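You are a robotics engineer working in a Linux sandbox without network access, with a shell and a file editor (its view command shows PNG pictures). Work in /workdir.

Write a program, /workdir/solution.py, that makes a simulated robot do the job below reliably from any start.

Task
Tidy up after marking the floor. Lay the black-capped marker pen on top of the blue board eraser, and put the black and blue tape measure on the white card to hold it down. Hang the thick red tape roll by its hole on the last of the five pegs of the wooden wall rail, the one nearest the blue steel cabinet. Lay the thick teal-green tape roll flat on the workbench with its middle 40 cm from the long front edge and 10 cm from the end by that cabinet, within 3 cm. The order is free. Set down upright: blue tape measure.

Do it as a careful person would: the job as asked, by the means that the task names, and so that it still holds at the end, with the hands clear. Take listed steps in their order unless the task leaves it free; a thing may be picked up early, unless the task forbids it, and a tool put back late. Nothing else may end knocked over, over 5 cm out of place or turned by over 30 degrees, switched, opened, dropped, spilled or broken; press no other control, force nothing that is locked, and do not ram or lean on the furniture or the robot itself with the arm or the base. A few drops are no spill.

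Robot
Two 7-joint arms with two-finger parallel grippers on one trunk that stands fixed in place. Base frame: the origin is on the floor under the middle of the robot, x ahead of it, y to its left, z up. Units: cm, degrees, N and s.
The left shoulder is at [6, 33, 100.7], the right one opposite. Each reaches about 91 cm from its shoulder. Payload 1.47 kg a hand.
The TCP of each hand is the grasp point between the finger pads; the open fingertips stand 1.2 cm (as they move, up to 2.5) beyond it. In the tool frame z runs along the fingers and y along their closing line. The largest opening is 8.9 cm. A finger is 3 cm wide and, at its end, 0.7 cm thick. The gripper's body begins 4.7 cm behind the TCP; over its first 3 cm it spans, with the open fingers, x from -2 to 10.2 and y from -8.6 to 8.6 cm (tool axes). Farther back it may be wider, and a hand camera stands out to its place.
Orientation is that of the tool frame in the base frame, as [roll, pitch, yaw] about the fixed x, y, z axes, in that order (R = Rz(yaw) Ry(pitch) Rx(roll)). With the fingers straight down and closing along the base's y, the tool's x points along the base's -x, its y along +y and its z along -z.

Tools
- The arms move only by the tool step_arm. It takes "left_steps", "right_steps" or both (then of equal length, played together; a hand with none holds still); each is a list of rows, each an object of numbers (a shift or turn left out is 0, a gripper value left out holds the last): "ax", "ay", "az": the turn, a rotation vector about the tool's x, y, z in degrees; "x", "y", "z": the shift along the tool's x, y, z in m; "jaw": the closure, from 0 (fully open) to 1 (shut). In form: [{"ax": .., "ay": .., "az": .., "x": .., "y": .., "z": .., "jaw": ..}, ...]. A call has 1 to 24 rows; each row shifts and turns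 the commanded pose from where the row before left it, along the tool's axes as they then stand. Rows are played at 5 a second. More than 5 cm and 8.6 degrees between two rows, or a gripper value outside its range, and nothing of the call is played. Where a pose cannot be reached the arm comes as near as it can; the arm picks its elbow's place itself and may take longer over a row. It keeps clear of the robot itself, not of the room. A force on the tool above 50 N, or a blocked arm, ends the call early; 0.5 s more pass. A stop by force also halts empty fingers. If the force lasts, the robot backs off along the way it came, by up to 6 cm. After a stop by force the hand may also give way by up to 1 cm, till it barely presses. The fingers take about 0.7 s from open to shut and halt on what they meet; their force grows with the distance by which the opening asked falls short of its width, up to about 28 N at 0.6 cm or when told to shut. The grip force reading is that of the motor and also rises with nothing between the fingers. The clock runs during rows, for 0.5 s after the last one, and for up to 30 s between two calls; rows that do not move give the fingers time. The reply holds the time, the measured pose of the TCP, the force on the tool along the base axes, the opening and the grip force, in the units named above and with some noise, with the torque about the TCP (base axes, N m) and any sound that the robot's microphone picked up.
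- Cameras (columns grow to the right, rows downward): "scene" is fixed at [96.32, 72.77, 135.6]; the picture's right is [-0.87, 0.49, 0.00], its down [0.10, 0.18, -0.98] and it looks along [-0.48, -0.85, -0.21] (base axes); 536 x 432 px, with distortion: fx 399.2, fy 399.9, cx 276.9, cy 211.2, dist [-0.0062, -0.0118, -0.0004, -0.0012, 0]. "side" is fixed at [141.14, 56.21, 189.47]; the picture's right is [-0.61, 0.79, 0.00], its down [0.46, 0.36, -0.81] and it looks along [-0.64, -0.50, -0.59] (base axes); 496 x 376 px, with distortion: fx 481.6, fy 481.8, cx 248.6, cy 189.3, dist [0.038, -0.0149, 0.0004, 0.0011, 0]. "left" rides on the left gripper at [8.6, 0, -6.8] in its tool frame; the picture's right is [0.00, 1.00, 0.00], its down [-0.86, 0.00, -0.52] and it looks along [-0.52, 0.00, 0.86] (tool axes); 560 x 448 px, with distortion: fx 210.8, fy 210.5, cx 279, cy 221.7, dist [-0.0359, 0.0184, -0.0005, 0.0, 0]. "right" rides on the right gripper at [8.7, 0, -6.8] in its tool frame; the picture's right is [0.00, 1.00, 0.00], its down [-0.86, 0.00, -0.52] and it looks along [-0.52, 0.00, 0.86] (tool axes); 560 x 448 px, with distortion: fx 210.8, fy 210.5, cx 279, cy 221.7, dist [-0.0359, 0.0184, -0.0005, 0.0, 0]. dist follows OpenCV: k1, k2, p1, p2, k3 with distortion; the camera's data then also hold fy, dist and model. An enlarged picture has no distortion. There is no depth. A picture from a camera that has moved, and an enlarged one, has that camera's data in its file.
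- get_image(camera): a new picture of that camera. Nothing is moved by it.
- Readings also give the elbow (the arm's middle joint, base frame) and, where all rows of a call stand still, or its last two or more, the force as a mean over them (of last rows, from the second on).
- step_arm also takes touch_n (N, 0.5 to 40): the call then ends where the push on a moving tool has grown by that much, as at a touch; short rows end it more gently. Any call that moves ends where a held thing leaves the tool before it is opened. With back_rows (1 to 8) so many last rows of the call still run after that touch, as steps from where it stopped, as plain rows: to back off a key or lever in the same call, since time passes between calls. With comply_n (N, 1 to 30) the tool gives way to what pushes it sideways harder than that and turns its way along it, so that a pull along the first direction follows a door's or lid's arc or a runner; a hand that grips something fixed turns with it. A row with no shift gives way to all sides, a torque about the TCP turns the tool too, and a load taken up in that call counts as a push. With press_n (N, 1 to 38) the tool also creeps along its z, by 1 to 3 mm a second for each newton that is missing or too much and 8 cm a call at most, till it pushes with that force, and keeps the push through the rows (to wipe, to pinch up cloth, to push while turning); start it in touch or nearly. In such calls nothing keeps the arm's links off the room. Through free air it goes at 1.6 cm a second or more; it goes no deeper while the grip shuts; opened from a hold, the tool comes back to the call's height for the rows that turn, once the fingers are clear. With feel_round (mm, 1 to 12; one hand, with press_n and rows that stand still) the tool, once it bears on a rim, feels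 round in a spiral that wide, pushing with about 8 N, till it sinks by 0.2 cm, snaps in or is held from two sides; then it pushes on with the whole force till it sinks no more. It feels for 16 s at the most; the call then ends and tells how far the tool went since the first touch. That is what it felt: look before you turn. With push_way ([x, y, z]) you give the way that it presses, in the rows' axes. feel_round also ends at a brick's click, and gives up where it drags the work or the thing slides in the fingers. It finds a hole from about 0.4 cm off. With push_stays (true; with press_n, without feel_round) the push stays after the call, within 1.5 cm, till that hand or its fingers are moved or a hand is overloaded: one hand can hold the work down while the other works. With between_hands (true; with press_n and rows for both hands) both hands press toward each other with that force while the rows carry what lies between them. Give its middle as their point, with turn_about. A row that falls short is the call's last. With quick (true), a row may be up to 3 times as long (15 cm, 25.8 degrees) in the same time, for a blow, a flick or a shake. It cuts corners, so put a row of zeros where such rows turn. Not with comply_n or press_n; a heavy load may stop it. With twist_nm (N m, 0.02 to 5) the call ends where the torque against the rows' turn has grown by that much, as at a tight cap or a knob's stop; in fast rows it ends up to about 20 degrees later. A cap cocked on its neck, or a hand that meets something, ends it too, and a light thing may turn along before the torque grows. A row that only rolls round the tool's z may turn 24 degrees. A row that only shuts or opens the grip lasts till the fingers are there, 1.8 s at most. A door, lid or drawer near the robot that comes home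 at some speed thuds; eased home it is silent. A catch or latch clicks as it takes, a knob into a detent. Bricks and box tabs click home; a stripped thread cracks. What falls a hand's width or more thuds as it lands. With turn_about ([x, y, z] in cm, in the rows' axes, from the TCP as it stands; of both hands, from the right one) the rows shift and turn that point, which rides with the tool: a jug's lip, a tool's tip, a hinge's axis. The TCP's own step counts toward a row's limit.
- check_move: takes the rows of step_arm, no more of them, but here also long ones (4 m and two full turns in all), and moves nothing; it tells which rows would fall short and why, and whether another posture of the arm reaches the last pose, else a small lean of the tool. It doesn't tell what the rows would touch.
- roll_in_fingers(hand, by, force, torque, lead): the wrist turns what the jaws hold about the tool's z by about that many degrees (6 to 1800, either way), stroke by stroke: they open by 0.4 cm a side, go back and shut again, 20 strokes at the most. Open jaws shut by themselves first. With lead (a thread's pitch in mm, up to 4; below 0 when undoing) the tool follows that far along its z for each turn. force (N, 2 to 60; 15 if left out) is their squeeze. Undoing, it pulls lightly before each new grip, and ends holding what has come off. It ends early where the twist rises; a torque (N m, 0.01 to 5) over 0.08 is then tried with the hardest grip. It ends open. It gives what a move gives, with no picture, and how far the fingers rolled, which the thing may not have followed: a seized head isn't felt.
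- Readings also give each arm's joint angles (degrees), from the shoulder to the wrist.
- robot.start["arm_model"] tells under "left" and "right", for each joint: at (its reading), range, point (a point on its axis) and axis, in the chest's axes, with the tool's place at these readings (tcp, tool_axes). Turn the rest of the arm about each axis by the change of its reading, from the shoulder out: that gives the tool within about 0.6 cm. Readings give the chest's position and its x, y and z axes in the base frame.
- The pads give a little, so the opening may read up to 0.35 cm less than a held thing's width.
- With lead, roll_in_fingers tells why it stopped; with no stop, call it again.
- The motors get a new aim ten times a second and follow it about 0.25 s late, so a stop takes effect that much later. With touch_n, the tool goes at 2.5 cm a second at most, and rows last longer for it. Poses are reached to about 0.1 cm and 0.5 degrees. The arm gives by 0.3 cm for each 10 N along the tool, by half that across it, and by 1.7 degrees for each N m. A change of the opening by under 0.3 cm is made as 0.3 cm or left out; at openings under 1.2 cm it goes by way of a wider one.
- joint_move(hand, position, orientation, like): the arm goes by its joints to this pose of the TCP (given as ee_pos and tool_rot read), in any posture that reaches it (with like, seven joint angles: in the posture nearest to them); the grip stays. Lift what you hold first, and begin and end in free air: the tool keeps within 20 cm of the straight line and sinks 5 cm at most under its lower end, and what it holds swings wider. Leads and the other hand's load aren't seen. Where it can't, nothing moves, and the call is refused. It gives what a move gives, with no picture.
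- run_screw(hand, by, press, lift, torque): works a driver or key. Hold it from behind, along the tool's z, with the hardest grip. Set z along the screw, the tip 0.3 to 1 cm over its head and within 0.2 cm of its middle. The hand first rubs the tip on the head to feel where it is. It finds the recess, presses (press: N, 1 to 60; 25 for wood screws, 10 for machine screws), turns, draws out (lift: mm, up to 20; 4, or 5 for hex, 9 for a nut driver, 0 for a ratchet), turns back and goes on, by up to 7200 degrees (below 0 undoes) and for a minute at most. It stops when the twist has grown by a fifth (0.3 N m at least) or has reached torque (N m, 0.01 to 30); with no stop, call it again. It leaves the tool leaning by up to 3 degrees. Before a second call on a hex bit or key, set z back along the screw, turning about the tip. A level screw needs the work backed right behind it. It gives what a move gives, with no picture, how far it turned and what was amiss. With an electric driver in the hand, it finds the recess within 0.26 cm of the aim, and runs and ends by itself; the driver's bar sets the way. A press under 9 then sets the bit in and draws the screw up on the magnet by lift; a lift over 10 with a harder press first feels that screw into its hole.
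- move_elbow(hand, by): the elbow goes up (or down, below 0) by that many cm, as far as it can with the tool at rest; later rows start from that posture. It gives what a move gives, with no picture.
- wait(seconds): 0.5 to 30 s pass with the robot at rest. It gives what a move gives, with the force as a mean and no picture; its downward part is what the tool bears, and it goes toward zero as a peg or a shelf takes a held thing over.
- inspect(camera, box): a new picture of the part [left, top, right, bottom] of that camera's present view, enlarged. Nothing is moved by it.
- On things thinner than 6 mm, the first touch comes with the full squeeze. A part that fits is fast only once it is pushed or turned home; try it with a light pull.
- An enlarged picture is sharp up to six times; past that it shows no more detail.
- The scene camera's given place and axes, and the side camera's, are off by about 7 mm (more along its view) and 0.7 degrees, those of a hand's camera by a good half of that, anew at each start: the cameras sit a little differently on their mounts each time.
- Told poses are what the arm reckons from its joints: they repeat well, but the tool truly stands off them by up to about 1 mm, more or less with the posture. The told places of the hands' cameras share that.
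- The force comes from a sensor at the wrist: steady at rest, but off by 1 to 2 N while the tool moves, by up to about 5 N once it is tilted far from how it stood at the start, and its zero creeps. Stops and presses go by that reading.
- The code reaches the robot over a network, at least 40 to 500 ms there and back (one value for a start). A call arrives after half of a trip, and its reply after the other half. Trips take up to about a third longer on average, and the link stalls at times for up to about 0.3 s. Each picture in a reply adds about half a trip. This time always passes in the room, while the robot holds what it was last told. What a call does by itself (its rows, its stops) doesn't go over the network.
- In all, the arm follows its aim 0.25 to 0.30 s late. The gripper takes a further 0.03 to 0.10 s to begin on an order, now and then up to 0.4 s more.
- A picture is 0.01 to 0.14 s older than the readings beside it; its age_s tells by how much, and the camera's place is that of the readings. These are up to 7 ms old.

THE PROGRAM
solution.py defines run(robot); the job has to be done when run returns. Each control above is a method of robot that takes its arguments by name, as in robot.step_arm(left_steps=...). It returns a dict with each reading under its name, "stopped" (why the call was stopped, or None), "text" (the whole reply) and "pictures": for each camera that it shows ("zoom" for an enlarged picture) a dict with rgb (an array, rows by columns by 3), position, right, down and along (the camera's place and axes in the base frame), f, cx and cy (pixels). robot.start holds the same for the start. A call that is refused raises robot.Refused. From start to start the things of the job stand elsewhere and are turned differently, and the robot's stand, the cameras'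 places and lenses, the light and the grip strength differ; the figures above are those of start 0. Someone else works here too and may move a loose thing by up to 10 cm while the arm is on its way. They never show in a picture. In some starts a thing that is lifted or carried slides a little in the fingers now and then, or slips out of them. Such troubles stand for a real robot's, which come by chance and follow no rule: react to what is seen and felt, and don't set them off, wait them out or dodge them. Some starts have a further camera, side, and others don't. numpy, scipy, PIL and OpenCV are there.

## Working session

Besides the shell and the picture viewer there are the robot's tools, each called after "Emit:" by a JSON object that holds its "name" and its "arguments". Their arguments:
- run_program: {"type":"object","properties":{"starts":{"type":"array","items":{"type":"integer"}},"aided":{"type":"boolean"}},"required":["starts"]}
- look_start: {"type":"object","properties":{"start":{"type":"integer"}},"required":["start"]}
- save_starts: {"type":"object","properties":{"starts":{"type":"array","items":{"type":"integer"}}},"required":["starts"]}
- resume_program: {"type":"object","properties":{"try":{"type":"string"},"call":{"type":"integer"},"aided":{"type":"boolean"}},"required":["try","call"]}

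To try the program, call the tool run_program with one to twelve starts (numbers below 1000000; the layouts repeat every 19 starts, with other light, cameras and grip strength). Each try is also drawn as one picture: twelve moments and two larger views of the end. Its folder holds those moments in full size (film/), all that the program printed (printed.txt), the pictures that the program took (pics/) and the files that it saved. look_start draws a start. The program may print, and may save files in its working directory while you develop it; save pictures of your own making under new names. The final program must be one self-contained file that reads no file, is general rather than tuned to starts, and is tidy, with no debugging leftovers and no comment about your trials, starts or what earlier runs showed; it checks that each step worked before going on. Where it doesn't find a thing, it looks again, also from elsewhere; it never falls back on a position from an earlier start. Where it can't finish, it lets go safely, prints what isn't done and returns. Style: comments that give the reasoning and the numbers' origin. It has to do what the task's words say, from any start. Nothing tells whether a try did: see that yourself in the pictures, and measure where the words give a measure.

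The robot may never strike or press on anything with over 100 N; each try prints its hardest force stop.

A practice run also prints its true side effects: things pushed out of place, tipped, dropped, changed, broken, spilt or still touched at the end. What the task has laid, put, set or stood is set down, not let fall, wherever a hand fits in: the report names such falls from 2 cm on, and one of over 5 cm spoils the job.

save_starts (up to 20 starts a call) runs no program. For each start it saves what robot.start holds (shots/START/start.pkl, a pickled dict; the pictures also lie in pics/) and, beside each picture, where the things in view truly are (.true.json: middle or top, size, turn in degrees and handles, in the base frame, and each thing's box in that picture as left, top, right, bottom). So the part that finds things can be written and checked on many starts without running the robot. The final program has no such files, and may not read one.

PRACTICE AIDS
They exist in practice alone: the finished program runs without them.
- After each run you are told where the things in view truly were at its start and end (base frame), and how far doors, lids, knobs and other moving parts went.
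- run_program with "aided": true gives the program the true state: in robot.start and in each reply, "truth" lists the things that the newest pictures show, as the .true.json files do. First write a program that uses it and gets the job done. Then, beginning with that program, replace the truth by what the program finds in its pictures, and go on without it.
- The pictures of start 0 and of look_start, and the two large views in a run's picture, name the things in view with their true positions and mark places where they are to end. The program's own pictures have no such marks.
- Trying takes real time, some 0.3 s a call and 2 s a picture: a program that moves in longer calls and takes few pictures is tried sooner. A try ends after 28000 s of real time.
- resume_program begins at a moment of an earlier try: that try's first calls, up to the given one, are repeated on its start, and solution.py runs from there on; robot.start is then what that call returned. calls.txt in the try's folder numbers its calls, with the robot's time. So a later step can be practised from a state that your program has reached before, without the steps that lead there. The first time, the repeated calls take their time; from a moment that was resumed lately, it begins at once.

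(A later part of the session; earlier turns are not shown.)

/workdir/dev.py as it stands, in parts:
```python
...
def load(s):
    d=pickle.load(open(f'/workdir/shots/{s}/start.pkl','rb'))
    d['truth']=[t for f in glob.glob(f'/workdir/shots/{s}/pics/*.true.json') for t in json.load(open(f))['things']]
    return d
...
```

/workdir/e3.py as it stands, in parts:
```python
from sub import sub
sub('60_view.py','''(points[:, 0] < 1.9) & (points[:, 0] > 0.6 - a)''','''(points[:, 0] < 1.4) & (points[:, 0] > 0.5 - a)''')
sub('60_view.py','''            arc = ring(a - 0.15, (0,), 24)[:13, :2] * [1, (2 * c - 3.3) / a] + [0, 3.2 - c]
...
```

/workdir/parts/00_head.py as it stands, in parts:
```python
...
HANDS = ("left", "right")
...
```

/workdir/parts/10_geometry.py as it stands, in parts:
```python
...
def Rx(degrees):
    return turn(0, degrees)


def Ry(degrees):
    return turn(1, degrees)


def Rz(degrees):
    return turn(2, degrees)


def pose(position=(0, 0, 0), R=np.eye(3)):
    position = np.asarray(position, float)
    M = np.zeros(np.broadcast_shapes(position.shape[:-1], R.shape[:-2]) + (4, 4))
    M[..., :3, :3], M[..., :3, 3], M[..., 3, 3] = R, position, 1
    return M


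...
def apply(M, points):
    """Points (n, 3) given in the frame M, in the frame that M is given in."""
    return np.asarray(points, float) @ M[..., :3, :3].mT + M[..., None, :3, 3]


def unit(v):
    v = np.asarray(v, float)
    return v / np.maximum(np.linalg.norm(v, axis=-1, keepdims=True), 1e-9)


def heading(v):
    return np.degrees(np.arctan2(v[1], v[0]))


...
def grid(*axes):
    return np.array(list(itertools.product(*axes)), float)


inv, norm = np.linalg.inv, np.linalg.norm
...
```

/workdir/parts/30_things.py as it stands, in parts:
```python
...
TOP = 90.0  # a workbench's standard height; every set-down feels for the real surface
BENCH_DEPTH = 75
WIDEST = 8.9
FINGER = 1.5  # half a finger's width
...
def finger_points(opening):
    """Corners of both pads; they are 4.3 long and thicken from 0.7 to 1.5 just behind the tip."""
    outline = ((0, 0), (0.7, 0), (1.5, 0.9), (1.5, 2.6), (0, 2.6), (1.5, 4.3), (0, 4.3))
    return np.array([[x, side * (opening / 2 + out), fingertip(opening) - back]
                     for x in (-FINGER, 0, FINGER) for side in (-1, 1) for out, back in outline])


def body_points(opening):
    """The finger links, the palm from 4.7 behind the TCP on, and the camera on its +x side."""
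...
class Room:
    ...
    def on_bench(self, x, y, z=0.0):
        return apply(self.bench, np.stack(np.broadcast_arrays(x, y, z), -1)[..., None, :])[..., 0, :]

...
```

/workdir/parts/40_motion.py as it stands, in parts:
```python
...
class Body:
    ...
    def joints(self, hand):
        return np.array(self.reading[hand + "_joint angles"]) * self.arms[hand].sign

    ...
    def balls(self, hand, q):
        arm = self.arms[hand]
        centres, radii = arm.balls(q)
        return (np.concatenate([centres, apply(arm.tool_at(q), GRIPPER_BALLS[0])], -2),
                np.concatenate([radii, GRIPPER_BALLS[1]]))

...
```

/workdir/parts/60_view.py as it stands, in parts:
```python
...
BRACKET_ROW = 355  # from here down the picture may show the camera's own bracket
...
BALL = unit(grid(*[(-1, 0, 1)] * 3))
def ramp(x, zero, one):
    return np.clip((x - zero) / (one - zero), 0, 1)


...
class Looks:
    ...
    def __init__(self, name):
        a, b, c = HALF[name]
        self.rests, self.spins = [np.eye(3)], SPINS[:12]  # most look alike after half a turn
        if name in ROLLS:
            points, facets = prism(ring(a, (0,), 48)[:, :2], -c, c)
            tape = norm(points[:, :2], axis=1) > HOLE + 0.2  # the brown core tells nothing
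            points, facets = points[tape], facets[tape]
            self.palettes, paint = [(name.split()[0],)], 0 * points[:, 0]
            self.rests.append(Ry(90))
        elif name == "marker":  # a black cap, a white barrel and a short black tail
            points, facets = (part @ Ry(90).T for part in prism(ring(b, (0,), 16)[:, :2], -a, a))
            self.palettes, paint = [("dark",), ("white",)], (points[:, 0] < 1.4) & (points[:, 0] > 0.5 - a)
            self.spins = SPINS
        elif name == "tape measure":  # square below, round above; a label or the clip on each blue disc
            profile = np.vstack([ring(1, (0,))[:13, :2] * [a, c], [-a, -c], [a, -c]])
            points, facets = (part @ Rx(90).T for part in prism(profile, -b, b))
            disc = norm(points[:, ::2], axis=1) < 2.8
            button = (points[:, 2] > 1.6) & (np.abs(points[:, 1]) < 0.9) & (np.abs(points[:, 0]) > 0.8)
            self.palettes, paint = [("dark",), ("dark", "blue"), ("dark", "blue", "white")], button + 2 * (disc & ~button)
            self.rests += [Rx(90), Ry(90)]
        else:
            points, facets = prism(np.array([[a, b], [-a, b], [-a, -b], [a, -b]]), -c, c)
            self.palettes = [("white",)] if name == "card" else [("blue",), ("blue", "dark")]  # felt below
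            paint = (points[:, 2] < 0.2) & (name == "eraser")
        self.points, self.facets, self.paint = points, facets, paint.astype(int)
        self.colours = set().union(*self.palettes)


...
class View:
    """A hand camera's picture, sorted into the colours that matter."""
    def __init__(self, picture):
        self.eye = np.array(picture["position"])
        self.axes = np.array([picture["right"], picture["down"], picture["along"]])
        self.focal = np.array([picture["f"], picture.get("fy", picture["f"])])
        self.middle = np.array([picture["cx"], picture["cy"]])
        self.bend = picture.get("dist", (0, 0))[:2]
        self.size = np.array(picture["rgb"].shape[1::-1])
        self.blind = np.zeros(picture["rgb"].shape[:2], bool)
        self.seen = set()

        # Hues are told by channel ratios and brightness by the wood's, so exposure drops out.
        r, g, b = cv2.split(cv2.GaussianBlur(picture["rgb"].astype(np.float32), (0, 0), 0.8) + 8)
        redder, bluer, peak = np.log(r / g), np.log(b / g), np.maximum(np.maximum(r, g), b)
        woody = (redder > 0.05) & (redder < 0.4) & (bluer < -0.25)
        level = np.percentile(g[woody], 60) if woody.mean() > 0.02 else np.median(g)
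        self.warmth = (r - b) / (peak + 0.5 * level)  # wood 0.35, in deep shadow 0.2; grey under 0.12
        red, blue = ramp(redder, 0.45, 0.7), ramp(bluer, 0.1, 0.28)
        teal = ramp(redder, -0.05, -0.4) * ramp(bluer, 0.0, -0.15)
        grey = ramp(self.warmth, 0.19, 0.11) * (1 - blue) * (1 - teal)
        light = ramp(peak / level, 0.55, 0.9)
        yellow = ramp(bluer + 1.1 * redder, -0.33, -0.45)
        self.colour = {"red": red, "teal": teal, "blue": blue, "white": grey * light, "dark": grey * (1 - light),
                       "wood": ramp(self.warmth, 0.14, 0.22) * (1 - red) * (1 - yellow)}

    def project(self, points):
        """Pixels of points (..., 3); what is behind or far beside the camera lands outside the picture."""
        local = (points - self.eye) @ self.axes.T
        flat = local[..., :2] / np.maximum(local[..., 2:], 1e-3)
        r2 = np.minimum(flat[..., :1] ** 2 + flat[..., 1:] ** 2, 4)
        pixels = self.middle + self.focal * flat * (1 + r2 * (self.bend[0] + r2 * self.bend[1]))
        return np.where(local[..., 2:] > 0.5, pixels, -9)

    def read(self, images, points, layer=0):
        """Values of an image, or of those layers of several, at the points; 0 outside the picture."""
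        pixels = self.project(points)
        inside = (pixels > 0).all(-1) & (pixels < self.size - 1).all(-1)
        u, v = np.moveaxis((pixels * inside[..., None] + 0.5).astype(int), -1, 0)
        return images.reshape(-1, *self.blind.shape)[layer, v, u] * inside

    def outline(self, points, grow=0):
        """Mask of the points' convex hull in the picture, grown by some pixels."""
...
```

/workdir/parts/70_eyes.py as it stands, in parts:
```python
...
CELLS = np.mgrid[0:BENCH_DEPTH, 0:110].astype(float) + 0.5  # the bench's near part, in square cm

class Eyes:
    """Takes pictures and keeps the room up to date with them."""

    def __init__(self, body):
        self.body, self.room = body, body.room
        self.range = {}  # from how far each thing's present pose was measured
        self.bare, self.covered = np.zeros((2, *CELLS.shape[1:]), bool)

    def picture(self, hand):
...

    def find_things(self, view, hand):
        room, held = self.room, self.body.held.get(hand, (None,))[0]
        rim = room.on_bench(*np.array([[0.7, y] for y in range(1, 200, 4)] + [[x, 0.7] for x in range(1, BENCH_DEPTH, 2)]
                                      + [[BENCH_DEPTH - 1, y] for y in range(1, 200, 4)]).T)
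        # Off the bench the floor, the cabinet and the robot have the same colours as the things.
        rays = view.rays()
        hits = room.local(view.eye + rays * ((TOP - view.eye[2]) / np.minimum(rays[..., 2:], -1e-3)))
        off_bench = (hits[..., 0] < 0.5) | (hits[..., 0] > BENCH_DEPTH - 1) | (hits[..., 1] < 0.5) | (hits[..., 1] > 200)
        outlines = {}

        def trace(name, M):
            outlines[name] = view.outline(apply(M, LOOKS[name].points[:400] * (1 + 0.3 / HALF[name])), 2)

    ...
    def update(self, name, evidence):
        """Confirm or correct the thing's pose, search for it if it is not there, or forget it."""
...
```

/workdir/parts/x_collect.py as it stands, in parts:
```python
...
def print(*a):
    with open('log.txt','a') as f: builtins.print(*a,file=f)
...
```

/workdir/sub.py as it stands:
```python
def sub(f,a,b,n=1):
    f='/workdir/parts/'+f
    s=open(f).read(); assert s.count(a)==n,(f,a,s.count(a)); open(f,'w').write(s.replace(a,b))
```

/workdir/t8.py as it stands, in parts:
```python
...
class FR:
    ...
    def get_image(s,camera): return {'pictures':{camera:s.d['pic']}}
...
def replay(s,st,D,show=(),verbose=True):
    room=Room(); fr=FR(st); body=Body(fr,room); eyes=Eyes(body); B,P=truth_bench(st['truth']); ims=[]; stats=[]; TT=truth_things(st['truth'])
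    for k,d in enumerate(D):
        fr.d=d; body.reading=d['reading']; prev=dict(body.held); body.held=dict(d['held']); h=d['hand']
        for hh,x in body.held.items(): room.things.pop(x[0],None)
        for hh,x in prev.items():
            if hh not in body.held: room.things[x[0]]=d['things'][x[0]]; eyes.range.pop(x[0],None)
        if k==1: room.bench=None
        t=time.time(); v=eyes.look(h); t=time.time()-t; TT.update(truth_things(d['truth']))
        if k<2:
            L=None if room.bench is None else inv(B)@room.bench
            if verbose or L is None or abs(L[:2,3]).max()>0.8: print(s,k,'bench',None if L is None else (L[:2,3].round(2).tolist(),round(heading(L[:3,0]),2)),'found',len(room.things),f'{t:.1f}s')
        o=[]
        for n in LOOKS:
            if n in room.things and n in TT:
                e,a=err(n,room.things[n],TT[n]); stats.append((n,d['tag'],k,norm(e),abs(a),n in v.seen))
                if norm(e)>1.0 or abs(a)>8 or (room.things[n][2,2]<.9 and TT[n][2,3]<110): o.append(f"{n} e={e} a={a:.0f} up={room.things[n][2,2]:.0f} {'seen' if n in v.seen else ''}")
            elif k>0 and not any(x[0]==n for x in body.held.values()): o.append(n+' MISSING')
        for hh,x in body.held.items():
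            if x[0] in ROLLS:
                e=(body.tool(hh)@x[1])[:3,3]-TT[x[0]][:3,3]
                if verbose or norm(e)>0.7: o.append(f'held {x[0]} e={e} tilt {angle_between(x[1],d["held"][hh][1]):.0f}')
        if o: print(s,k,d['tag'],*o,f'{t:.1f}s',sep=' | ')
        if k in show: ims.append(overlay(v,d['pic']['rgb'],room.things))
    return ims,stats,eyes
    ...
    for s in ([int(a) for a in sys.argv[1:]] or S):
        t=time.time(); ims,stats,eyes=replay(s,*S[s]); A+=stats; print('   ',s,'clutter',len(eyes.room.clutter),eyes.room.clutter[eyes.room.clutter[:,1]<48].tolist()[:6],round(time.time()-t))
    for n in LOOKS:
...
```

View /workdir/v/a.png

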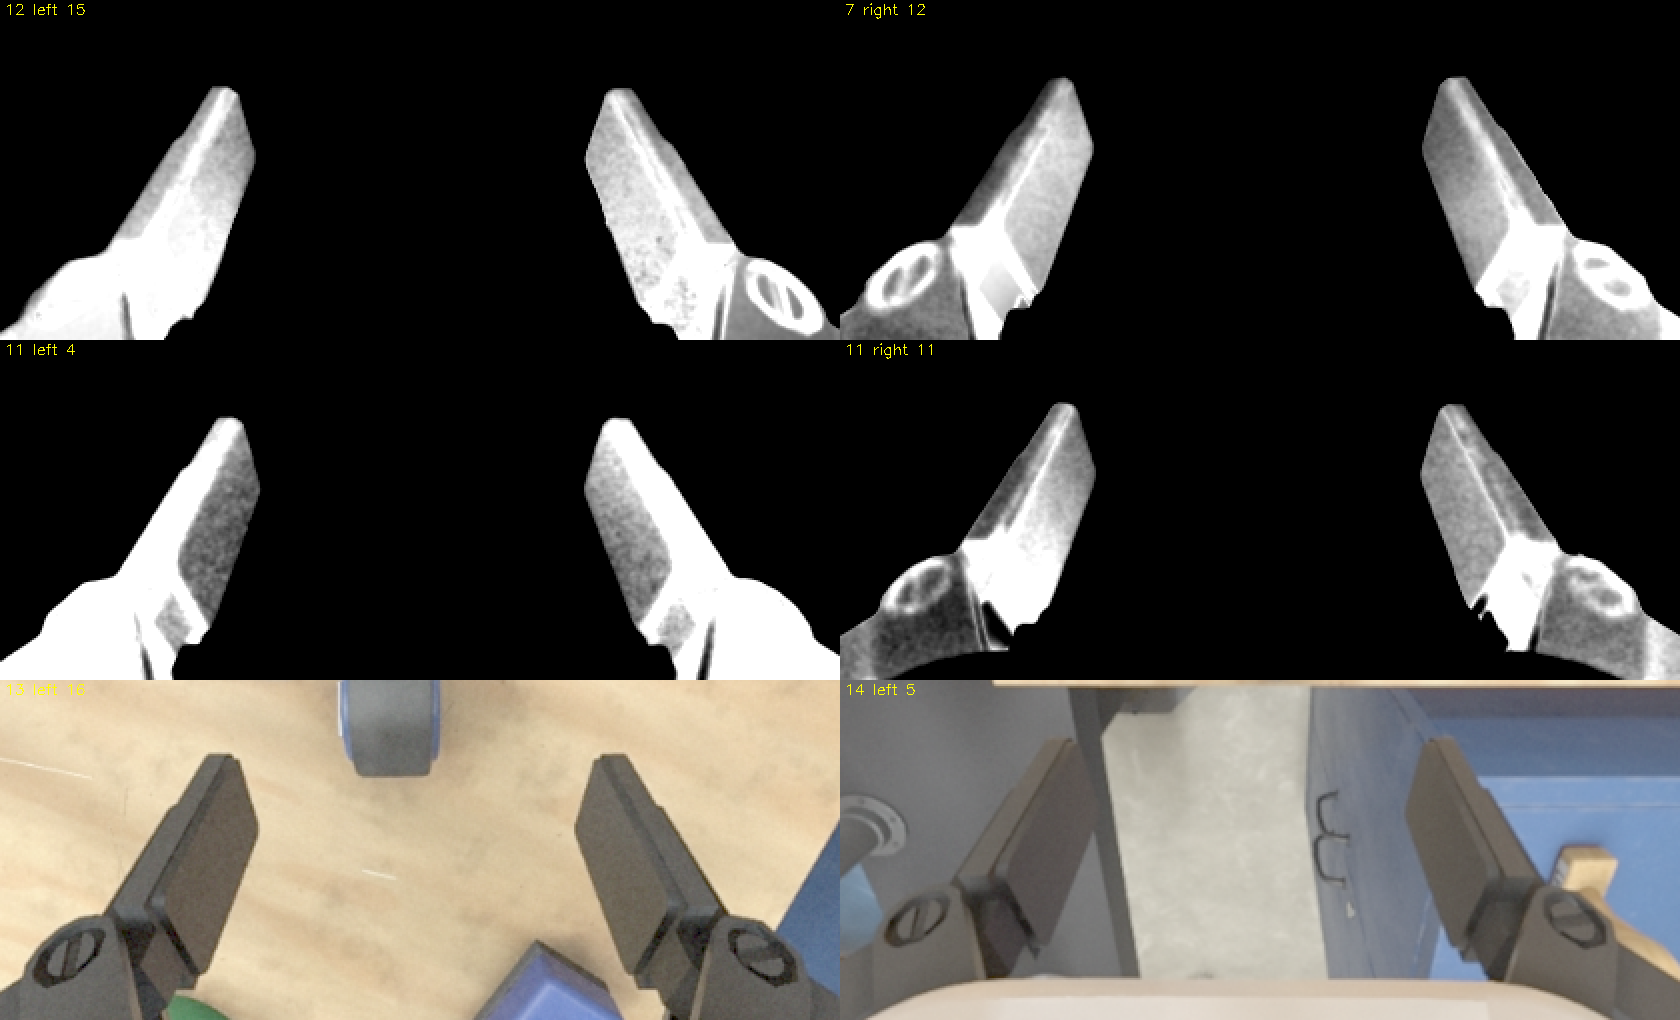

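```bash
cd /workdir && cat > t11.py <<'E'
exec(open('t8.py').read().split("if __name__")[0])
from scipy.optimize import minimize
F=pickle.load(open('fing.pkl','rb'))
def rim(w,t,tip,half,t2):
    path=np.array([[w,half+t2,tip-3.2],[w,half+t,tip],[w,half,tip],[-w,half,tip],[-w,half,tip-3.2]])
    P=np.concatenate([np.linspace(a,b,n+2)[1:-1] for a,b,n in zip(path,path[1:],(10,4,8,10))]); T=np.concatenate([[b-a]*n for a,b,n in zip(path,path[1:],(10,4,8,10))])
    return P,unit(T)
def score(v,img,P,T,shift):
    tot=0
    for side in (1,-1):
        m=[1,side,1]; a=v.project(P*m-shift[...,None,:]); b=v.project((P+0.1*T)*m-shift[...,None,:]); n=unit(b-a)[...,::-1]*[1,-1]*-side
        rd=lambda q:ndimage.map_coordinates(img,np.moveaxis(q[...,::-1],-1,0),order=1)
        tot=tot+(rd(a+1.5*n)-rd(a-1.5*n)).mean(-1)
    return tot/2
items=[]
for key,(vd,seq,x) in F.items():
    v=View.__new__(View); v.__dict__.update(vd); v.e0,v.a0=v.eye,v.axes
    L=[cv2.GaussianBlur(q[0].max(2).astype(np.float32),(0,0),1)/100 for q in seq]
    items.append((key,v,L,x))
def f(p):
    P,T=rim(*p); tot=0
    for key,v,L,x in items:
        v.eye=v.e0+x[:3]@v.a0; v.axes=Rotation.from_rotvec(np.radians(x[3:])).as_matrix()@v.a0
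        tot+=score(v,v.img,P,T,np.zeros(3))
    return -tot/len(items)
for key,v,L,x in items: v.img=cv2.GaussianBlur(np.mean(L,0),(0,0),1.5)
p0=np.array([1.3,.7,1.2,4.44,.9]); r=minimize(f,p0,method='Nelder-Mead',options=dict(initial_simplex=np.vstack([p0,p0+.2*np.eye(5)]))); print(r.x.round(2).tolist(),r.fun,f(p0))
P,T=rim(*r.x); E=[]
for key,v,L,x in items:
    v.eye,v.axes=v.e0,v.a0; o=[]
    Rm=Rotation.from_rotvec(np.radians(x[3:])).as_matrix()@v.a0; true=x[:3]@v.a0+17*(Rm[2]-v.a0[2])
    for img in (L[0],np.mean(L[:3],0),np.mean(L,0)):
        g=grid(*[np.arange(-1.4,1.5,.2)]*3); c=g[score(v,img,P,T,g).argmax()]
        g=c+grid(*[np.arange(-.3,.31,.05)]*3); sc=score(v,img,P,T,g); c=g[sc.argmax()]
        o.append(((c-true)@v.a0.T).round(2).tolist()+[round(sc.max(),2)])
    E.append(o); print(key,(true@v.a0.T).round(2).tolist(),*o)
E=np.array(E); print(E.mean(0).round(2).tolist(),E.std(0).round(2).tolist())
E
python t11.py | sed 's/np.float..//g'
```

```text
[1.46, 0.75, 1.07, 4.48, 0.96] -0.4627676010131836 -0.36421415
(12, 'left') [0.03, -0.47, 0.02] [0.22, 0.03, -0.35, (0.66)] [0.07, 0.08, 0.04, (0.87)] [0.07, 0.11, -0.01, (0.85)]
(7, 'right') [0.03, -0.13, 0.31] [-0.03, -0.02, -0.06, (0.8)] [-0.03, -0.02, -0.06, (0.84)] [-0.03, -0.02, -0.06, (0.85)]
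(11, 'left') [-0.06, -0.09, 0.18] [0.06, -0.17, -0.33, (0.78)] [0.06, -0.17, -0.33, (0.96)] [0.06, -0.17, -0.33, (1.01)]
(11, 'right') [0.0, 0.14, -0.02] [-0.05, 0.02, 0.06, (0.76)] [-0.05, 0.02, 0.06, (0.74)] [-0.05, 0.02, 0.06, (0.73)]
(13, 'left') [0.16, -0.26, -0.66] [0.09, -0.02, -0.04, (0.64)] [0.09, -0.02, -0.04, (0.8)] [0.09, -0.02, -0.04, (0.85)]
(14, 'left') [0.18, 0.46, -0.26] [0.02, -0.12, 0.17, (0.67)] [0.02, -0.12, 0.17, (0.57)] [0.02, -0.12, 0.17, (0.6)]
(14, 'right') [0.19, -0.22, -0.5] [0.06, -0.02, 0.12, (0.77)] [0.06, -0.02, 0.12, (0.77)] [0.06, 0.01, 0.08, (0.79)]
(16, 'left') [0.49, -0.16, -0.11] [-0.09, -0.01, 0.0, (0.66)] [-0.09, 0.02, -0.04, (0.78)] [-0.09, 0.02, -0.04, (0.84)]
(24, 'right') [0.01, -0.19, 0.11] [-0.01, -0.04, -0.02, (0.72)] [-0.01, -0.03, 0.05, (0.84)] [-0.01, -0.03, 0.05, (0.89)]
(26, 'right') [0.44, -0.47, 0.3] [-0.04, -0.09, -0.05, (0.65)] [-0.04, -0.09, -0.05, (0.61)] [-0.04, -0.09, -0.05, (0.6)]
(27, 'right') [-0.24, 0.06, -0.23] [-0.01, 0.03, -0.01, (0.75)] [-0.01, 0.03, -0.01, (0.71)] [-0.01, 0.03, -0.01, (0.76)]
(3, 'left') [0.42, -0.01, -0.07] [-0.17, -0.5, -0.24, (0.62)] [-0.17, -0.5, -0.24, (0.69)] [-0.17, -0.5, -0.24, (0.69)]
(34, 'right') [0.15, -0.4, 0.07] [0.05, 0.21, 0.05, (0.82)] [0.05, 0.19, -0.02, (0.77)] [0.05, 0.19, -0.02, (0.89)]
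(36, 'left') [-0.04, -0.42, -0.52] [-0.02, -0.11, 0.14, (0.43)] [0.03, -0.11, -0.04, (0.77)] [0.03, -0.11, -0.04, (0.81)]
(37, 'left') [0.01, -0.45, -0.84] [-0.16, -0.08, 0.17, (0.76)] [-0.16, -0.04, 0.2, (1.07)] [-0.16, -0.05, 0.13, (0.97)]
[[-0.01, -0.06, -0.03, 0.7], [-0.01, -0.05, -0.01, 0.79], [-0.01, -0.05, -0.02, 0.81]] [[0.09, 0.15, 0.16, 0.09], [0.08, 0.15, 0.13, 0.12], [0.08, 0.15, 0.12, 0.11]]
```

```bash
cd /workdir && cat > e4.py <<'E'
from sub import sub
sub('60_view.py','''            self.rests += [Rx(90), Ry(90)]''','''            self.rests.append(Rx(90))''')
sub('60_view.py','''        self.colour = {"red": red, "teal": teal, "blue": blue, "white": grey * light, "dark": grey * (1 - light),
''','''        dark = np.maximum(grey * (1 - light), ramp(peak / level, 0.45, 0.3) * (1 - blue) * (1 - teal))
        self.brightness = peak
        self.colour = {"red": red, "teal": teal, "blue": blue, "white": grey * light, "dark": dark,
''')
s=open('parts/70_eyes.py').read()
a=s.index('class Eyes:'); b=s.index('    def find_things')
s=s[:a]+'''class Mount:
    """Where a hand camera really sits. Its told place is off by up to a centimetre, which shows in
    where the open pads appear: they are dark, whatever is behind them from picture to picture."""

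    def __init__(self):
        self.brightness, self.shift = 0, np.zeros(3)

    def learn(self, view, tool):
        self.brightness = self.brightness + view.brightness
        # One pad's outline as the camera sees it: up the outer side, over the tip, down the inner side.
        inner, tip = WIDEST / 2, 1.1
        corners = np.array([[FINGER, inner + 0.95, tip - 3.2], [FINGER, inner + 0.75, tip], [FINGER, inner, tip],
                            [-FINGER, inner, tip], [-FINGER, inner, tip - 3.2]])
        points = np.concatenate([np.linspace(a, b, 10)[1:-1] for a, b in itertools.pairwise(corners)])
        along = np.repeat(np.diff(corners, axis=0), 8, axis=0)

        def contrast(shifts, side):
            here, on = (view.project(apply(tool, p * [1, side, 1] - shifts[:, None])) for p in (points, points + along / 50))
            out = 1.5 * unit(on - here)[..., ::-1] * [-side, side]
            outside, inside = (ndimage.map_coordinates(self.brightness, (here + step).T[::-1], order=1) for step in (out, -out))
            return (outside - inside).sum(0)

        self.shift = np.zeros(3)
        for step in (0.2, 0.04):
            shifts = self.shift + step * grid(*[range(-7, 8)] * 3)
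            self.shift = shifts[(contrast(shifts, 1) + contrast(shifts, -1)).argmax()]


class Eyes:
    """Takes pictures and keeps the room up to date with them."""

    def __init__(self, body):
        self.body, self.room = body, body.room
        self.mounts = {hand: Mount() for hand in HANDS}
        self.rims, self.cabinet = np.zeros((0, 5)), np.zeros((0, 3))
        self.doubt = {}  # of each thing's pose: the range it was seen from, over the share shown
        self.bare, self.covered = np.zeros((2, *CELLS.shape[1:]), bool)

    def picture(self, hand):
        """A view from the camera's true place, with the robot's own parts blanked out."""
        view = View(self.body.robot.get_image(camera=hand)["pictures"][hand])
        tool, opening = self.body.tool(hand), self.body.opening(hand)
        if opening > WIDEST - 0.15:
            self.mounts[hand].learn(view, tool)
        view.eye += tool[:3, :3] @ self.mounts[hand].shift
        view.blind[BRACKET_ROW:] = True
        pads, links = finger_points(opening), body_points(opening)[:12]
        for side in (-1, 1):
            pad = pads[pads[:, 1] * side > 0]
            roots = np.vstack([pad[pad[:, 2] < pad[:, 2].min() + 0.1], links[links[:, 1] * side > 0], [2, 2 * side, -4.7]])
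            view.blind |= view.outline(apply(tool, pad), 2) | view.outline(apply(tool, roots), 6)
        for arm in HANDS:
            centres, radii = self.body.balls(arm, self.body.joints(arm))
            for centre, radius in zip(centres[:8 if arm == hand else None], radii):
                view.blind |= view.outline(centre + radius * BALL)
        return view

    def look(self, hand):
        view = self.picture(hand)
        if view.eye[2] > TOP + 30 and view.axes[2, 2] < -0.6:
            self.note_rims(view)
            self.find_bench()
        if self.room.bench is not None:
            self.find_things(view, hand)
        return view

    def note_rims(self, view):
        """Lay the picture flat on the top's plane, and keep where the wood ends and where it is blue."""
        cell = 0.4
        x, y = np.mgrid[-10:140:cell, -80:130:cell]
        plane = np.dstack([x, y, TOP + 0 * x])
        known = ndimage.binary_erosion(view.read(~view.blind, plane), iterations=3)
        wood, blue = (view.read(view.colour[colour] * ~view.blind, plane) for colour in ("wood", "blue"))
        self.cabinet = np.vstack([self.cabinet, np.dstack([x, y, blue])[::8, ::8][known[::8, ::8]]])
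        labels, count = ndimage.label(ndimage.binary_opening(wood > 0.5, iterations=2))
        if count:
            top = ndimage.binary_fill_holes(labels == np.bincount(labels.ravel())[1:].argmax() + 1)
            rim = top & ~ndimage.binary_erosion(top) & known
            inward = unit(np.dstack(np.gradient(ndimage.gaussian_filter(top * 1.0, 3)))[rim])
            sight = view.eye - plane[rim]
            # Seen from outside, the top's wooden side shows too and makes it look larger.
            weight = np.where((sight[:, :2] * inward).sum(1) > 0, 1, 0.2) * (50 / norm(sight, axis=1)) ** 2
            self.rims = np.vstack([self.rims, np.c_[plane[rim][:, :2] - 0.4 * cell * inward, inward, weight]])

    def find_bench(self):
        """The corner is where two straight rims meet, with the blue cabinet beyond the second."""
        def longest_rim(way):
            facing = self.rims[self.rims[:, 2:4] @ way > 0.9]
            facing = facing[np.argsort(facing[:, :2] @ way)]
            across = facing[:, :2] @ way
            ends = np.searchsorted(across, across + 1.5)
            first = (ends - np.arange(len(ends))).argmax() if len(ends) else None
            return facing if first is None else facing[first:ends[first]]

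        def misses(guess):
            R = Rz(guess[2])[:2, :2]
            return np.concatenate([(rim[:, :2] - guess[:2]) @ way * rim[:, 4] for rim, way in zip(rims, R.T)])

        most = 0
        for yaw in np.arange(-100, 100, 0.5):
            R = Rz(yaw)[:2, :2]
            front, end = longest_rim(R[:, 0]), longest_rim(R[:, 1])
            if min(len(front), len(end)) > 40 and len(front) * len(end) > most:
                corner = R @ [np.mean(front[:, :2] @ R[:, 0]), np.mean(end[:, :2] @ R[:, 1])]
                x, y = ((self.cabinet[:, :2] - corner) @ R).T
                beyond = self.cabinet[(x > 35) & (x < BENCH_DEPTH) & (y < -5) & (y > -30), 2]
                if len(beyond) > 8 and beyond.mean() > 0.4:
                    most, rims, guess = len(front) * len(end), (front, end), [*corner, yaw]
        if most:
            x, y, yaw = least_squares(misses, guess, loss="soft_l1", f_scale=0.3).x
            self.room.bench = pose([x, y, TOP], Rz(yaw))

'''+s[b:]
a=s.index('        rim = room.on_bench('); b=s.index('        # Off the bench the floor')
s=s[:a]+s[b:]
s=s.replace('self.range','self.doubt')
open('parts/70_eyes.py','w').write(s)
E
python e4.py; python - <<'E'
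s=open('/workdir/t8.py').read()
s=s.replace("        if k==1: room.bench=None\n","").replace('eyes.range','eyes.doubt').replace("round(heading(L[:3,0]),2)","round(float(heading(L[:3,0])),2)")
s=s.replace("        if o: print(s,k,d['tag'],*o,f'{t:.1f}s',sep=' | ')","        new=[x for x in o if x.replace('seen','') not in last]; last=[x.replace('seen','') for x in o]\n        if new: print(s,k,d['tag'][-9:],*new,sep=' | ')").replace("ims=[]; stats","last=[]; ims=[]; stats")
s=s.replace("replay(s,*S[s]);","replay(s,*S[s],verbose=False);").replace("if verbose or L is None or abs(L[:2,3]).max()>0.8:","if k==1:").replace("norm(e)>1.0 or","norm(e)>0.8 or")
open('/workdir/t8.py','w').write(s)
E
python t8.py
```

```text
12 1 bench None found 0 0.2s
12 | 1 | down/look | red roll MISSING | teal roll MISSING | card MISSING | eraser MISSING | tape measure MISSING | marker MISSING
12 | 21 | down/look | tape measure e=[ 0.9  0.3 -2. ] a=-18 up=0 seen
    12 clutter 270 [] 2
7 1 bench ([-0.26, -0.18], 0.14) found 5 0.7s
7 | 1 | down/look | marker MISSING
7 | 5 | move/take | marker e=[30.5 -4.7  0. ] a=43 up=1 seen
7 | 11 | move/put | marker MISSING
    7 clutter 589 [] 9
11 1 bench ([0.07, -0.28], -0.26) found 5 0.8s
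11 | 1 | down/look | marker MISSING
11 | 2 | wall/look | marker e=[89.5  6.8  0. ] a=4 up=1 seen
11 | 4 | wall/look | marker MISSING
11 | 6 | move/take | marker e=[ 22.7 -14.7   0. ] a=-24 up=1 seen
11 | 9 | move/take | marker e=[32.3  8.1  0. ] a=-82 up=1 seen
11 | 11 | move/put | marker e=[32.5  8.1  0. ] a=-67 up=1 seen
11 | 12 | move/put | tape measure e=[ 0.2 -1.5 -2. ] a=-64 up=0 seen | marker MISSING
11 | 16 | move/put | tape measure MISSING
    11 clutter 627 [] 10
13 1 bench None found 0 0.2s
13 | 1 | down/look | red roll MISSING | teal roll MISSING | card MISSING | eraser MISSING | tape measure MISSING | marker MISSING
    13 clutter 834 [[40.5, 47.5], [41.5, 47.5], [42.5, 47.5]] 3
14 1 bench ([-0.08, -0.41], -0.11) found 5 1.2s
14 | 1 | down/look | marker MISSING
14 | 2 | wall/look | marker e=[91.2  7.9  0. ] a=33 up=1 seen
14 | 4 | wall/look | marker MISSING
14 | 5 | move/take | marker e=[38.  -8.7  0. ] a=-53 up=1 seen
14 | 11 | move/put | marker MISSING
14 | 12 | move/put | tape measure MISSING
    14 clutter 680 [] 12
16 1 bench None found 0 0.2s
16 | 1 | down/look | red roll MISSING | teal roll MISSING | card MISSING | eraser MISSING | tape measure MISSING | marker MISSING
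16 | 18 | down/look | tape measure MISSING
16 | 19 | move/take | marker e=[16.7  8.9  0. ] a=42 up=1 seen
16 | 20 | down/look | marker MISSING
16 | 21 | move/take | marker e=[16.6  9.   0. ] a=43 up=1 seen
16 | 22 | down/look | marker MISSING
    16 clutter 903 [[20.5, 18.5], [20.5, 19.5], [20.5, 20.5], [20.5, 21.5], [21.5, 15.5], [21.5, 16.5]] 8
24 1 bench None found 0 0.2s
24 | 1 | down/look | red roll MISSING | teal roll MISSING | card MISSING | eraser MISSING | tape measure MISSING | marker MISSING
    24 clutter 784 [] 3
26 1 bench ([0.27, -0.25], 0.08) found 6 0.3s
26 | 5 | move/take | tape measure e=[1.6 0.7 0. ] a=-7 up=1 seen
26 | 14 | move/take | marker e=[17.7  1.2  0. ] a=-29 up=1 seen
26 | 15 | move/put | marker MISSING
26 | 21 | down/look | tape measure MISSING
    26 clutter 544 [] 8
27 | 0 | down/look | tape measure e=[-0.1 -0.6  0. ] a=-27 up=1 seen
27 1 bench ([-0.07, 0.14], -0.07) found 6 0.3s
27 | 14 | move/take | marker e=[12.9  7.1  0. ] a=45 up=1 seen
27 | 21 | down/look | tape measure MISSING
    27 clutter 562 [] 8
3 1 bench ([0.45, -0.2], 0.07) found 5 0.6s
3 | 1 | down/look | marker MISSING
3 | 2 | wall/look | marker e=[95.3  4.4  0. ] a=23 up=1 seen
    3 clutter 655 [[40.5, 47.5], [41.5, 47.5], [42.5, 47.5]] 3
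34 | 0 | down/look | tape measure e=[ 0.7 -0.8  0. ] a=24 up=1 seen
34 1 bench ([-0.4, -0.46], 0.32) found 5 1.2s
34 | 1 | down/look | marker MISSING
34 | 2 | wall/look | marker e=[94.9  4.9  0. ] a=57 up=1 seen
34 | 4 | wall/look | tape measure e=[-0.  0.  0.] a=13 up=1 seen | marker MISSING
34 | 5 | move/take | eraser e=[-0.8  0.5  0. ] a=0 up=1 seen | marker e=[ 29.8 -11.3   0. ] a=1 up=1 seen
34 | 12 | move/put | marker MISSING
34 | 21 | down/look | tape measure MISSING
    34 clutter 645 [] 10
36 1 bench None found 0 0.2s
36 | 1 | down/look | red roll MISSING | teal roll MISSING | card MISSING | eraser MISSING | tape measure MISSING | marker MISSING
36 | 21 | down/look | tape measure MISSING
    36 clutter 470 [[17.5, 24.5], [17.5, 25.5], [17.5, 26.5], [18.5, 23.5], [18.5, 24.5], [18.5, 25.5]] 2
37 | 0 | down/look | tape measure e=[-0.2 -0.1  0. ] a=9 up=1 seen
37 1 bench ([-0.08, -0.82], 0.59) found 6 0.3s
37 | 12 | move/put | tape measure MISSING
37 | 15 | move/put | marker e=[-1.1  0.6  0. ] a=3 up=1 seen
37 | 21 | down/look | tape measure MISSING
    37 clutter 724 [] 7
red roll 50 [[0.19, 0.47, 0.76], [0.0, 0.0, 0.0]]
teal roll 53 [[0.18, 0.32, 0.56], [0.0, 0.0, 0.0]]
card 51 [[0.25, 0.48, 0.71], [0.0, 1.0, 2.0]]
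eraser 68 [[0.36, 0.59, 0.93], [1.0, 3.0, 6.0]]
tape measure 39 [[0.28, 0.84, 2.51], [3.0, 14.0, 64.0]]
marker 54 [[0.47, 33.45, 95.36], [1.0, 43.0, 82.0]]
```

```bash
cd /workdir && ls && wc -l parts/*.py && cat parts/00_head.py parts/10_geometry.py parts/20_arm.py
```

```text
camerr.pkl
dev.py
e1.py
e2.py
e3.py
e4.py
fing.pkl
k0.py
mont.py
parts
pics
runs
sheet.py
sheet2.py
shots
solution.py
start0
sub.py
summ.py
t1.py
t10.py
t11.py
t2.py
t3.py
t4.py
t5.py
t6.py
t7.py
t8.py
t9.py
v
   24 parts/00_head.py
   73 parts/10_geometry.py
  104 parts/20_arm.py
  129 parts/30_things.py
  178 parts/40_motion.py
  185 parts/50_plan.py
  180 parts/60_view.py
  241 parts/70_eyes.py
  182 parts/80_job.py
   79 parts/k.py
   26 parts/x_base.py
   46 parts/x_collect.py
   76 parts/x_job0.py
   22 parts/x_run.py
   12 parts/x_truth.py
 1557 total
"""Tidy the workbench: marker on the eraser, tape measure on the card, red roll on the last peg,
teal roll on its spot.

Things are found by fitting their outlines to the hand cameras' pictures. Every move is planned in
a model of the arms and the room, and every step is checked by the grip, the wrist force and a
fresh look. Lengths are cm, angles degrees; poses are 4x4 matrices in the base frame.
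"""
import itertools

import cv2
import numpy as np
from scipy import ndimage
from scipy.optimize import least_squares
from scipy.spatial import cKDTree
from scipy.spatial.transform import Rotation

HANDS = ("left", "right")
UP = np.array([0.0, 0.0, 1.0])


class Trouble(Exception):
    """A step did not work; the job looks again and goes on from what it then sees."""


# ---------------------------------------------------------------------------------------------
# Geometry. The helpers take arrays, so that many poses are weighed at once.
# ---------------------------------------------------------------------------------------------

def turn(axis, degrees):
    """Rotation matrices about the coordinate axis 0, 1 or 2."""
    angle = np.radians(np.asarray(degrees, float))
    i, j = (axis + 1) % 3, (axis + 2) % 3
    R = np.zeros(angle.shape + (3, 3))
    R[..., axis, axis] = 1
    R[..., i, i] = R[..., j, j] = np.cos(angle)
    R[..., j, i], R[..., i, j] = np.sin(angle), -np.sin(angle)
    return R


def Rx(degrees):
    return turn(0, degrees)


def Ry(degrees):
    return turn(1, degrees)


def Rz(degrees):
    return turn(2, degrees)


def pose(position=(0, 0, 0), R=np.eye(3)):
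    position = np.asarray(position, float)
    M = np.zeros(np.broadcast_shapes(position.shape[:-1], R.shape[:-2]) + (4, 4))
    M[..., :3, :3], M[..., :3, 3], M[..., 3, 3] = R, position, 1
    return M


def shifted(M, by):
    """The pose moved along the base axes."""
    return pose(M[..., :3, 3] + by, M[..., :3, :3])


def apply(M, points):
    """Points (n, 3) given in the frame M, in the frame that M is given in."""
    return np.asarray(points, float) @ M[..., :3, :3].mT + M[..., None, :3, 3]


def unit(v):
    v = np.asarray(v, float)
    return v / np.maximum(np.linalg.norm(v, axis=-1, keepdims=True), 1e-9)


def heading(v):
    return np.degrees(np.arctan2(v[1], v[0]))


def angle_between(A, B):
    return np.degrees(Rotation.from_matrix(A[:3, :3].T @ B[:3, :3]).magnitude())


def between(A, B, shares):
    """Poses on the straight way from A to B."""
    shares = np.asarray(shares, float)[:, None]
    swing = Rotation.from_matrix(A[:3, :3].T @ B[:3, :3]).as_rotvec()
    return pose(A[:3, 3] + shares * (B[:3, 3] - A[:3, 3]),
                A[:3, :3] @ Rotation.from_rotvec(shares * swing).as_matrix())


def grid(*axes):
    return np.array(list(itertools.product(*axes)), float)


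inv, norm = np.linalg.inv, np.linalg.norm
DOWN = Ry(180)  # fingers straight down, closing along y


# ---------------------------------------------------------------------------------------------
# The arms
# ---------------------------------------------------------------------------------------------

class Arm:
    """Kinematics from robot.start["arm_model"]. Joints alternate about z and y when all are zero."""

    def __init__(self, name, start):
        model = start["arm_model"][name]
        back, points, axes = np.eye(4), [], []
        for at, point, axis in zip(model["at"], model["point"], model["axis"]):
            points.append(apply(back, [point])[0])
            axes.append(back[:3, :3] @ unit(axis))
            R = Rotation.from_rotvec(-np.radians(at) * unit(axis)).as_matrix()
            back = back @ pose(point - R @ point, R)
        self.name = name
        self.sign = np.sign([axis[1] + axis[2] for axis in axes])  # the left arm reads mirrored
        self.limits = np.sort(np.array(model["range"]) * self.sign[:, None], axis=1)
        self.shoulder = points[0] + start["chest position"]
        self.upper = (points[3] - points[0]) * [1, 0, 1]
        self.fore = (points[5] - points[3]) * [1, 0, 1]
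        self.hand = (apply(back, [model["tcp"]])[0] - points[5]) * [1, 0, 1]
        self.tool = np.round(back[:3, :3] @ np.transpose(model["tool_axes"]))
        self.straight = heading(self.upper[[2, 0]]) - heading(self.fore[[2, 0]])  # elbow, stretched

    def links(self, q):
        """Poses of the upper arm, the forearm, the wrist and the tool."""
        q = np.asarray(q, float)
        R3 = Rz(q[..., 0]) @ Ry(q[..., 1]) @ Rz(q[..., 2])
        R4 = R3 @ Ry(q[..., 3])
        R6 = R4 @ Rz(q[..., 4]) @ Ry(q[..., 5])
        elbow = self.shoulder + R3 @ self.upper
        wrist = elbow + R4 @ self.fore
        return (pose(self.shoulder, R3), pose(elbow, R4), pose(wrist, R6),
                pose(wrist + R6 @ self.hand, R6 @ Rz(q[..., 6]) @ self.tool))

    def tool_at(self, q):
        return self.links(q)[3]

    def balls(self, q):
        """The arm as a chain of balls, shoulder to flange: centres (..., 12, 3) and radii."""
        upper, fore, wrist, _ = self.links(q)
        along = np.array([0.3, 0.55, 0.8])[:, None]
        centres = [apply(upper, np.vstack([[0, 0, 0], along * UP * self.upper[2], self.upper])),
                   apply(fore, along * UP * self.fore[2] + [self.fore[0], 0, 0]),
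                   apply(wrist, [[0, 0, 0]] + [[self.hand[0], 0, z] for z in (0, 7, 14)])]
        return np.concatenate(centres, -2), np.array([8, 7, 7, 7, 8, 6, 6, 6, 6.5, 5.5, 5, 5])

    def solve(self, M, q7):
        """Both postures (..., 2, 7) that reach the pose with the last joint at q7; nan if none.

        The last joint fixes the wrist's place, its distance fixes the elbow, and the elbow swings
        about the shoulder-wrist line until the forearm is square to the wrist's bending axis."""
        R6 = M[..., :3, :3] @ self.tool.T @ Rz(-q7)
        wrist = M[..., :3, 3] - R6 @ self.hand - self.shoulder
        a, b, d = norm(self.upper), norm(self.fore), norm(wrist, axis=-1)
        found = []
        with np.errstate(invalid="ignore", divide="ignore"):
            q4 = self.straight + np.degrees(np.arccos((d * d - a * a - b * b) / (2 * a * b)))
            lean = heading(np.moveaxis(self.upper + Ry(q4) @ self.fore, -1, 0)[[2, 0]])
            line, bend = unit(wrist), R6[..., 1]
            dot = (line * bend).sum(-1)
            across = unit(bend - dot[..., None] * line)
            cos = (-dot / np.tan(np.radians(q4 - lean)) / np.sqrt(1 - dot * dot))[..., None]
            for side in (1, -1):
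                out = cos * across + side * np.sqrt(1 - cos * cos) * np.cross(line, across)
                R3 = np.stack([out, np.cross(line, out), line], -1) @ Ry(-lean)
                W = (R3 @ Ry(q4)).mT @ R6
                q = np.degrees(np.stack([
                    np.arctan2(R3[..., 1, 2], R3[..., 0, 2]), np.arccos(R3[..., 2, 2].clip(-1, 1)),
                    np.arctan2(R3[..., 2, 1], -R3[..., 2, 0]), np.radians(q4),
                    np.arctan2(-W[..., 0, 1], W[..., 1, 1]), np.arctan2(-W[..., 2, 0], W[..., 2, 2]),
                    np.radians(q7) + 0 * q4], -1))
                # The shoulder reaches each attitude in two ways; take the one that faces the work.
                twisted = np.abs(q[..., 2]) > 120
                q[twisted] = q[twisted] * [1, -1, 1, 1, 1, 1, 1] + [180, 0, 180, 0, 0, 0, 0]
                q[..., 3] -= 90  # the elbow's range is not centred on zero
                found.append((q + 180) % 360 - 180 + [0, 0, 0, 90, 0, 0, 0])
        return np.stack(found, -2)

    def strain(self, q):
        """Cost of postures: 0 for an easy one, inf near a joint's end or at full stretch, where
        the robot's own solver would swing the elbow about or fall short."""
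        room = np.minimum(q - self.limits[:, 0], self.limits[:, 1] - q).min(-1)
        bent = q[..., 3] - self.straight
        cost = (np.maximum(0, 25 - room) / 12) ** 2 + (np.maximum(0, 42 - bent) / 14) ** 2 \
            + (q[..., 2] / 70) ** 2 + (q[..., 4] / 70) ** 2 + (np.maximum(0, bent - 110) / 20) ** 2
        elbow_sinks = np.abs(q[..., 1]) > 76
        return np.where((room > 7) & (bent > 14) & ~elbow_sinks, cost, np.inf)

    def posture(self, M):
        """The easiest posture for each pose, and its cost."""
        # The arm lies in one plane, and reaches farthest, with the wrist's offset on the
        # shoulder's side of the tool's axis; postures round that one are tried too.
        axes = M[..., :3, :3] @ self.tool.T
        toward = (axes.mT @ (self.shoulder - M[..., :3, 3])[..., None])[..., 0]
        plain = -heading(np.moveaxis(toward, -1, 0))
        q7 = plain[..., None] + [0, -2, 2, -5, 5, -9, 9, -14, 14, -22, 22, -34, 34, -50, 50]
        q = self.solve(M[..., None, :, :], q7).reshape(M.shape[:-2] + (-1, 7))
        cost = self.strain(q)
        best = cost.argmin(-1)[..., None]
        return np.take_along_axis(q, best[..., None], -2)[..., 0, :], cost.min(-1)
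```

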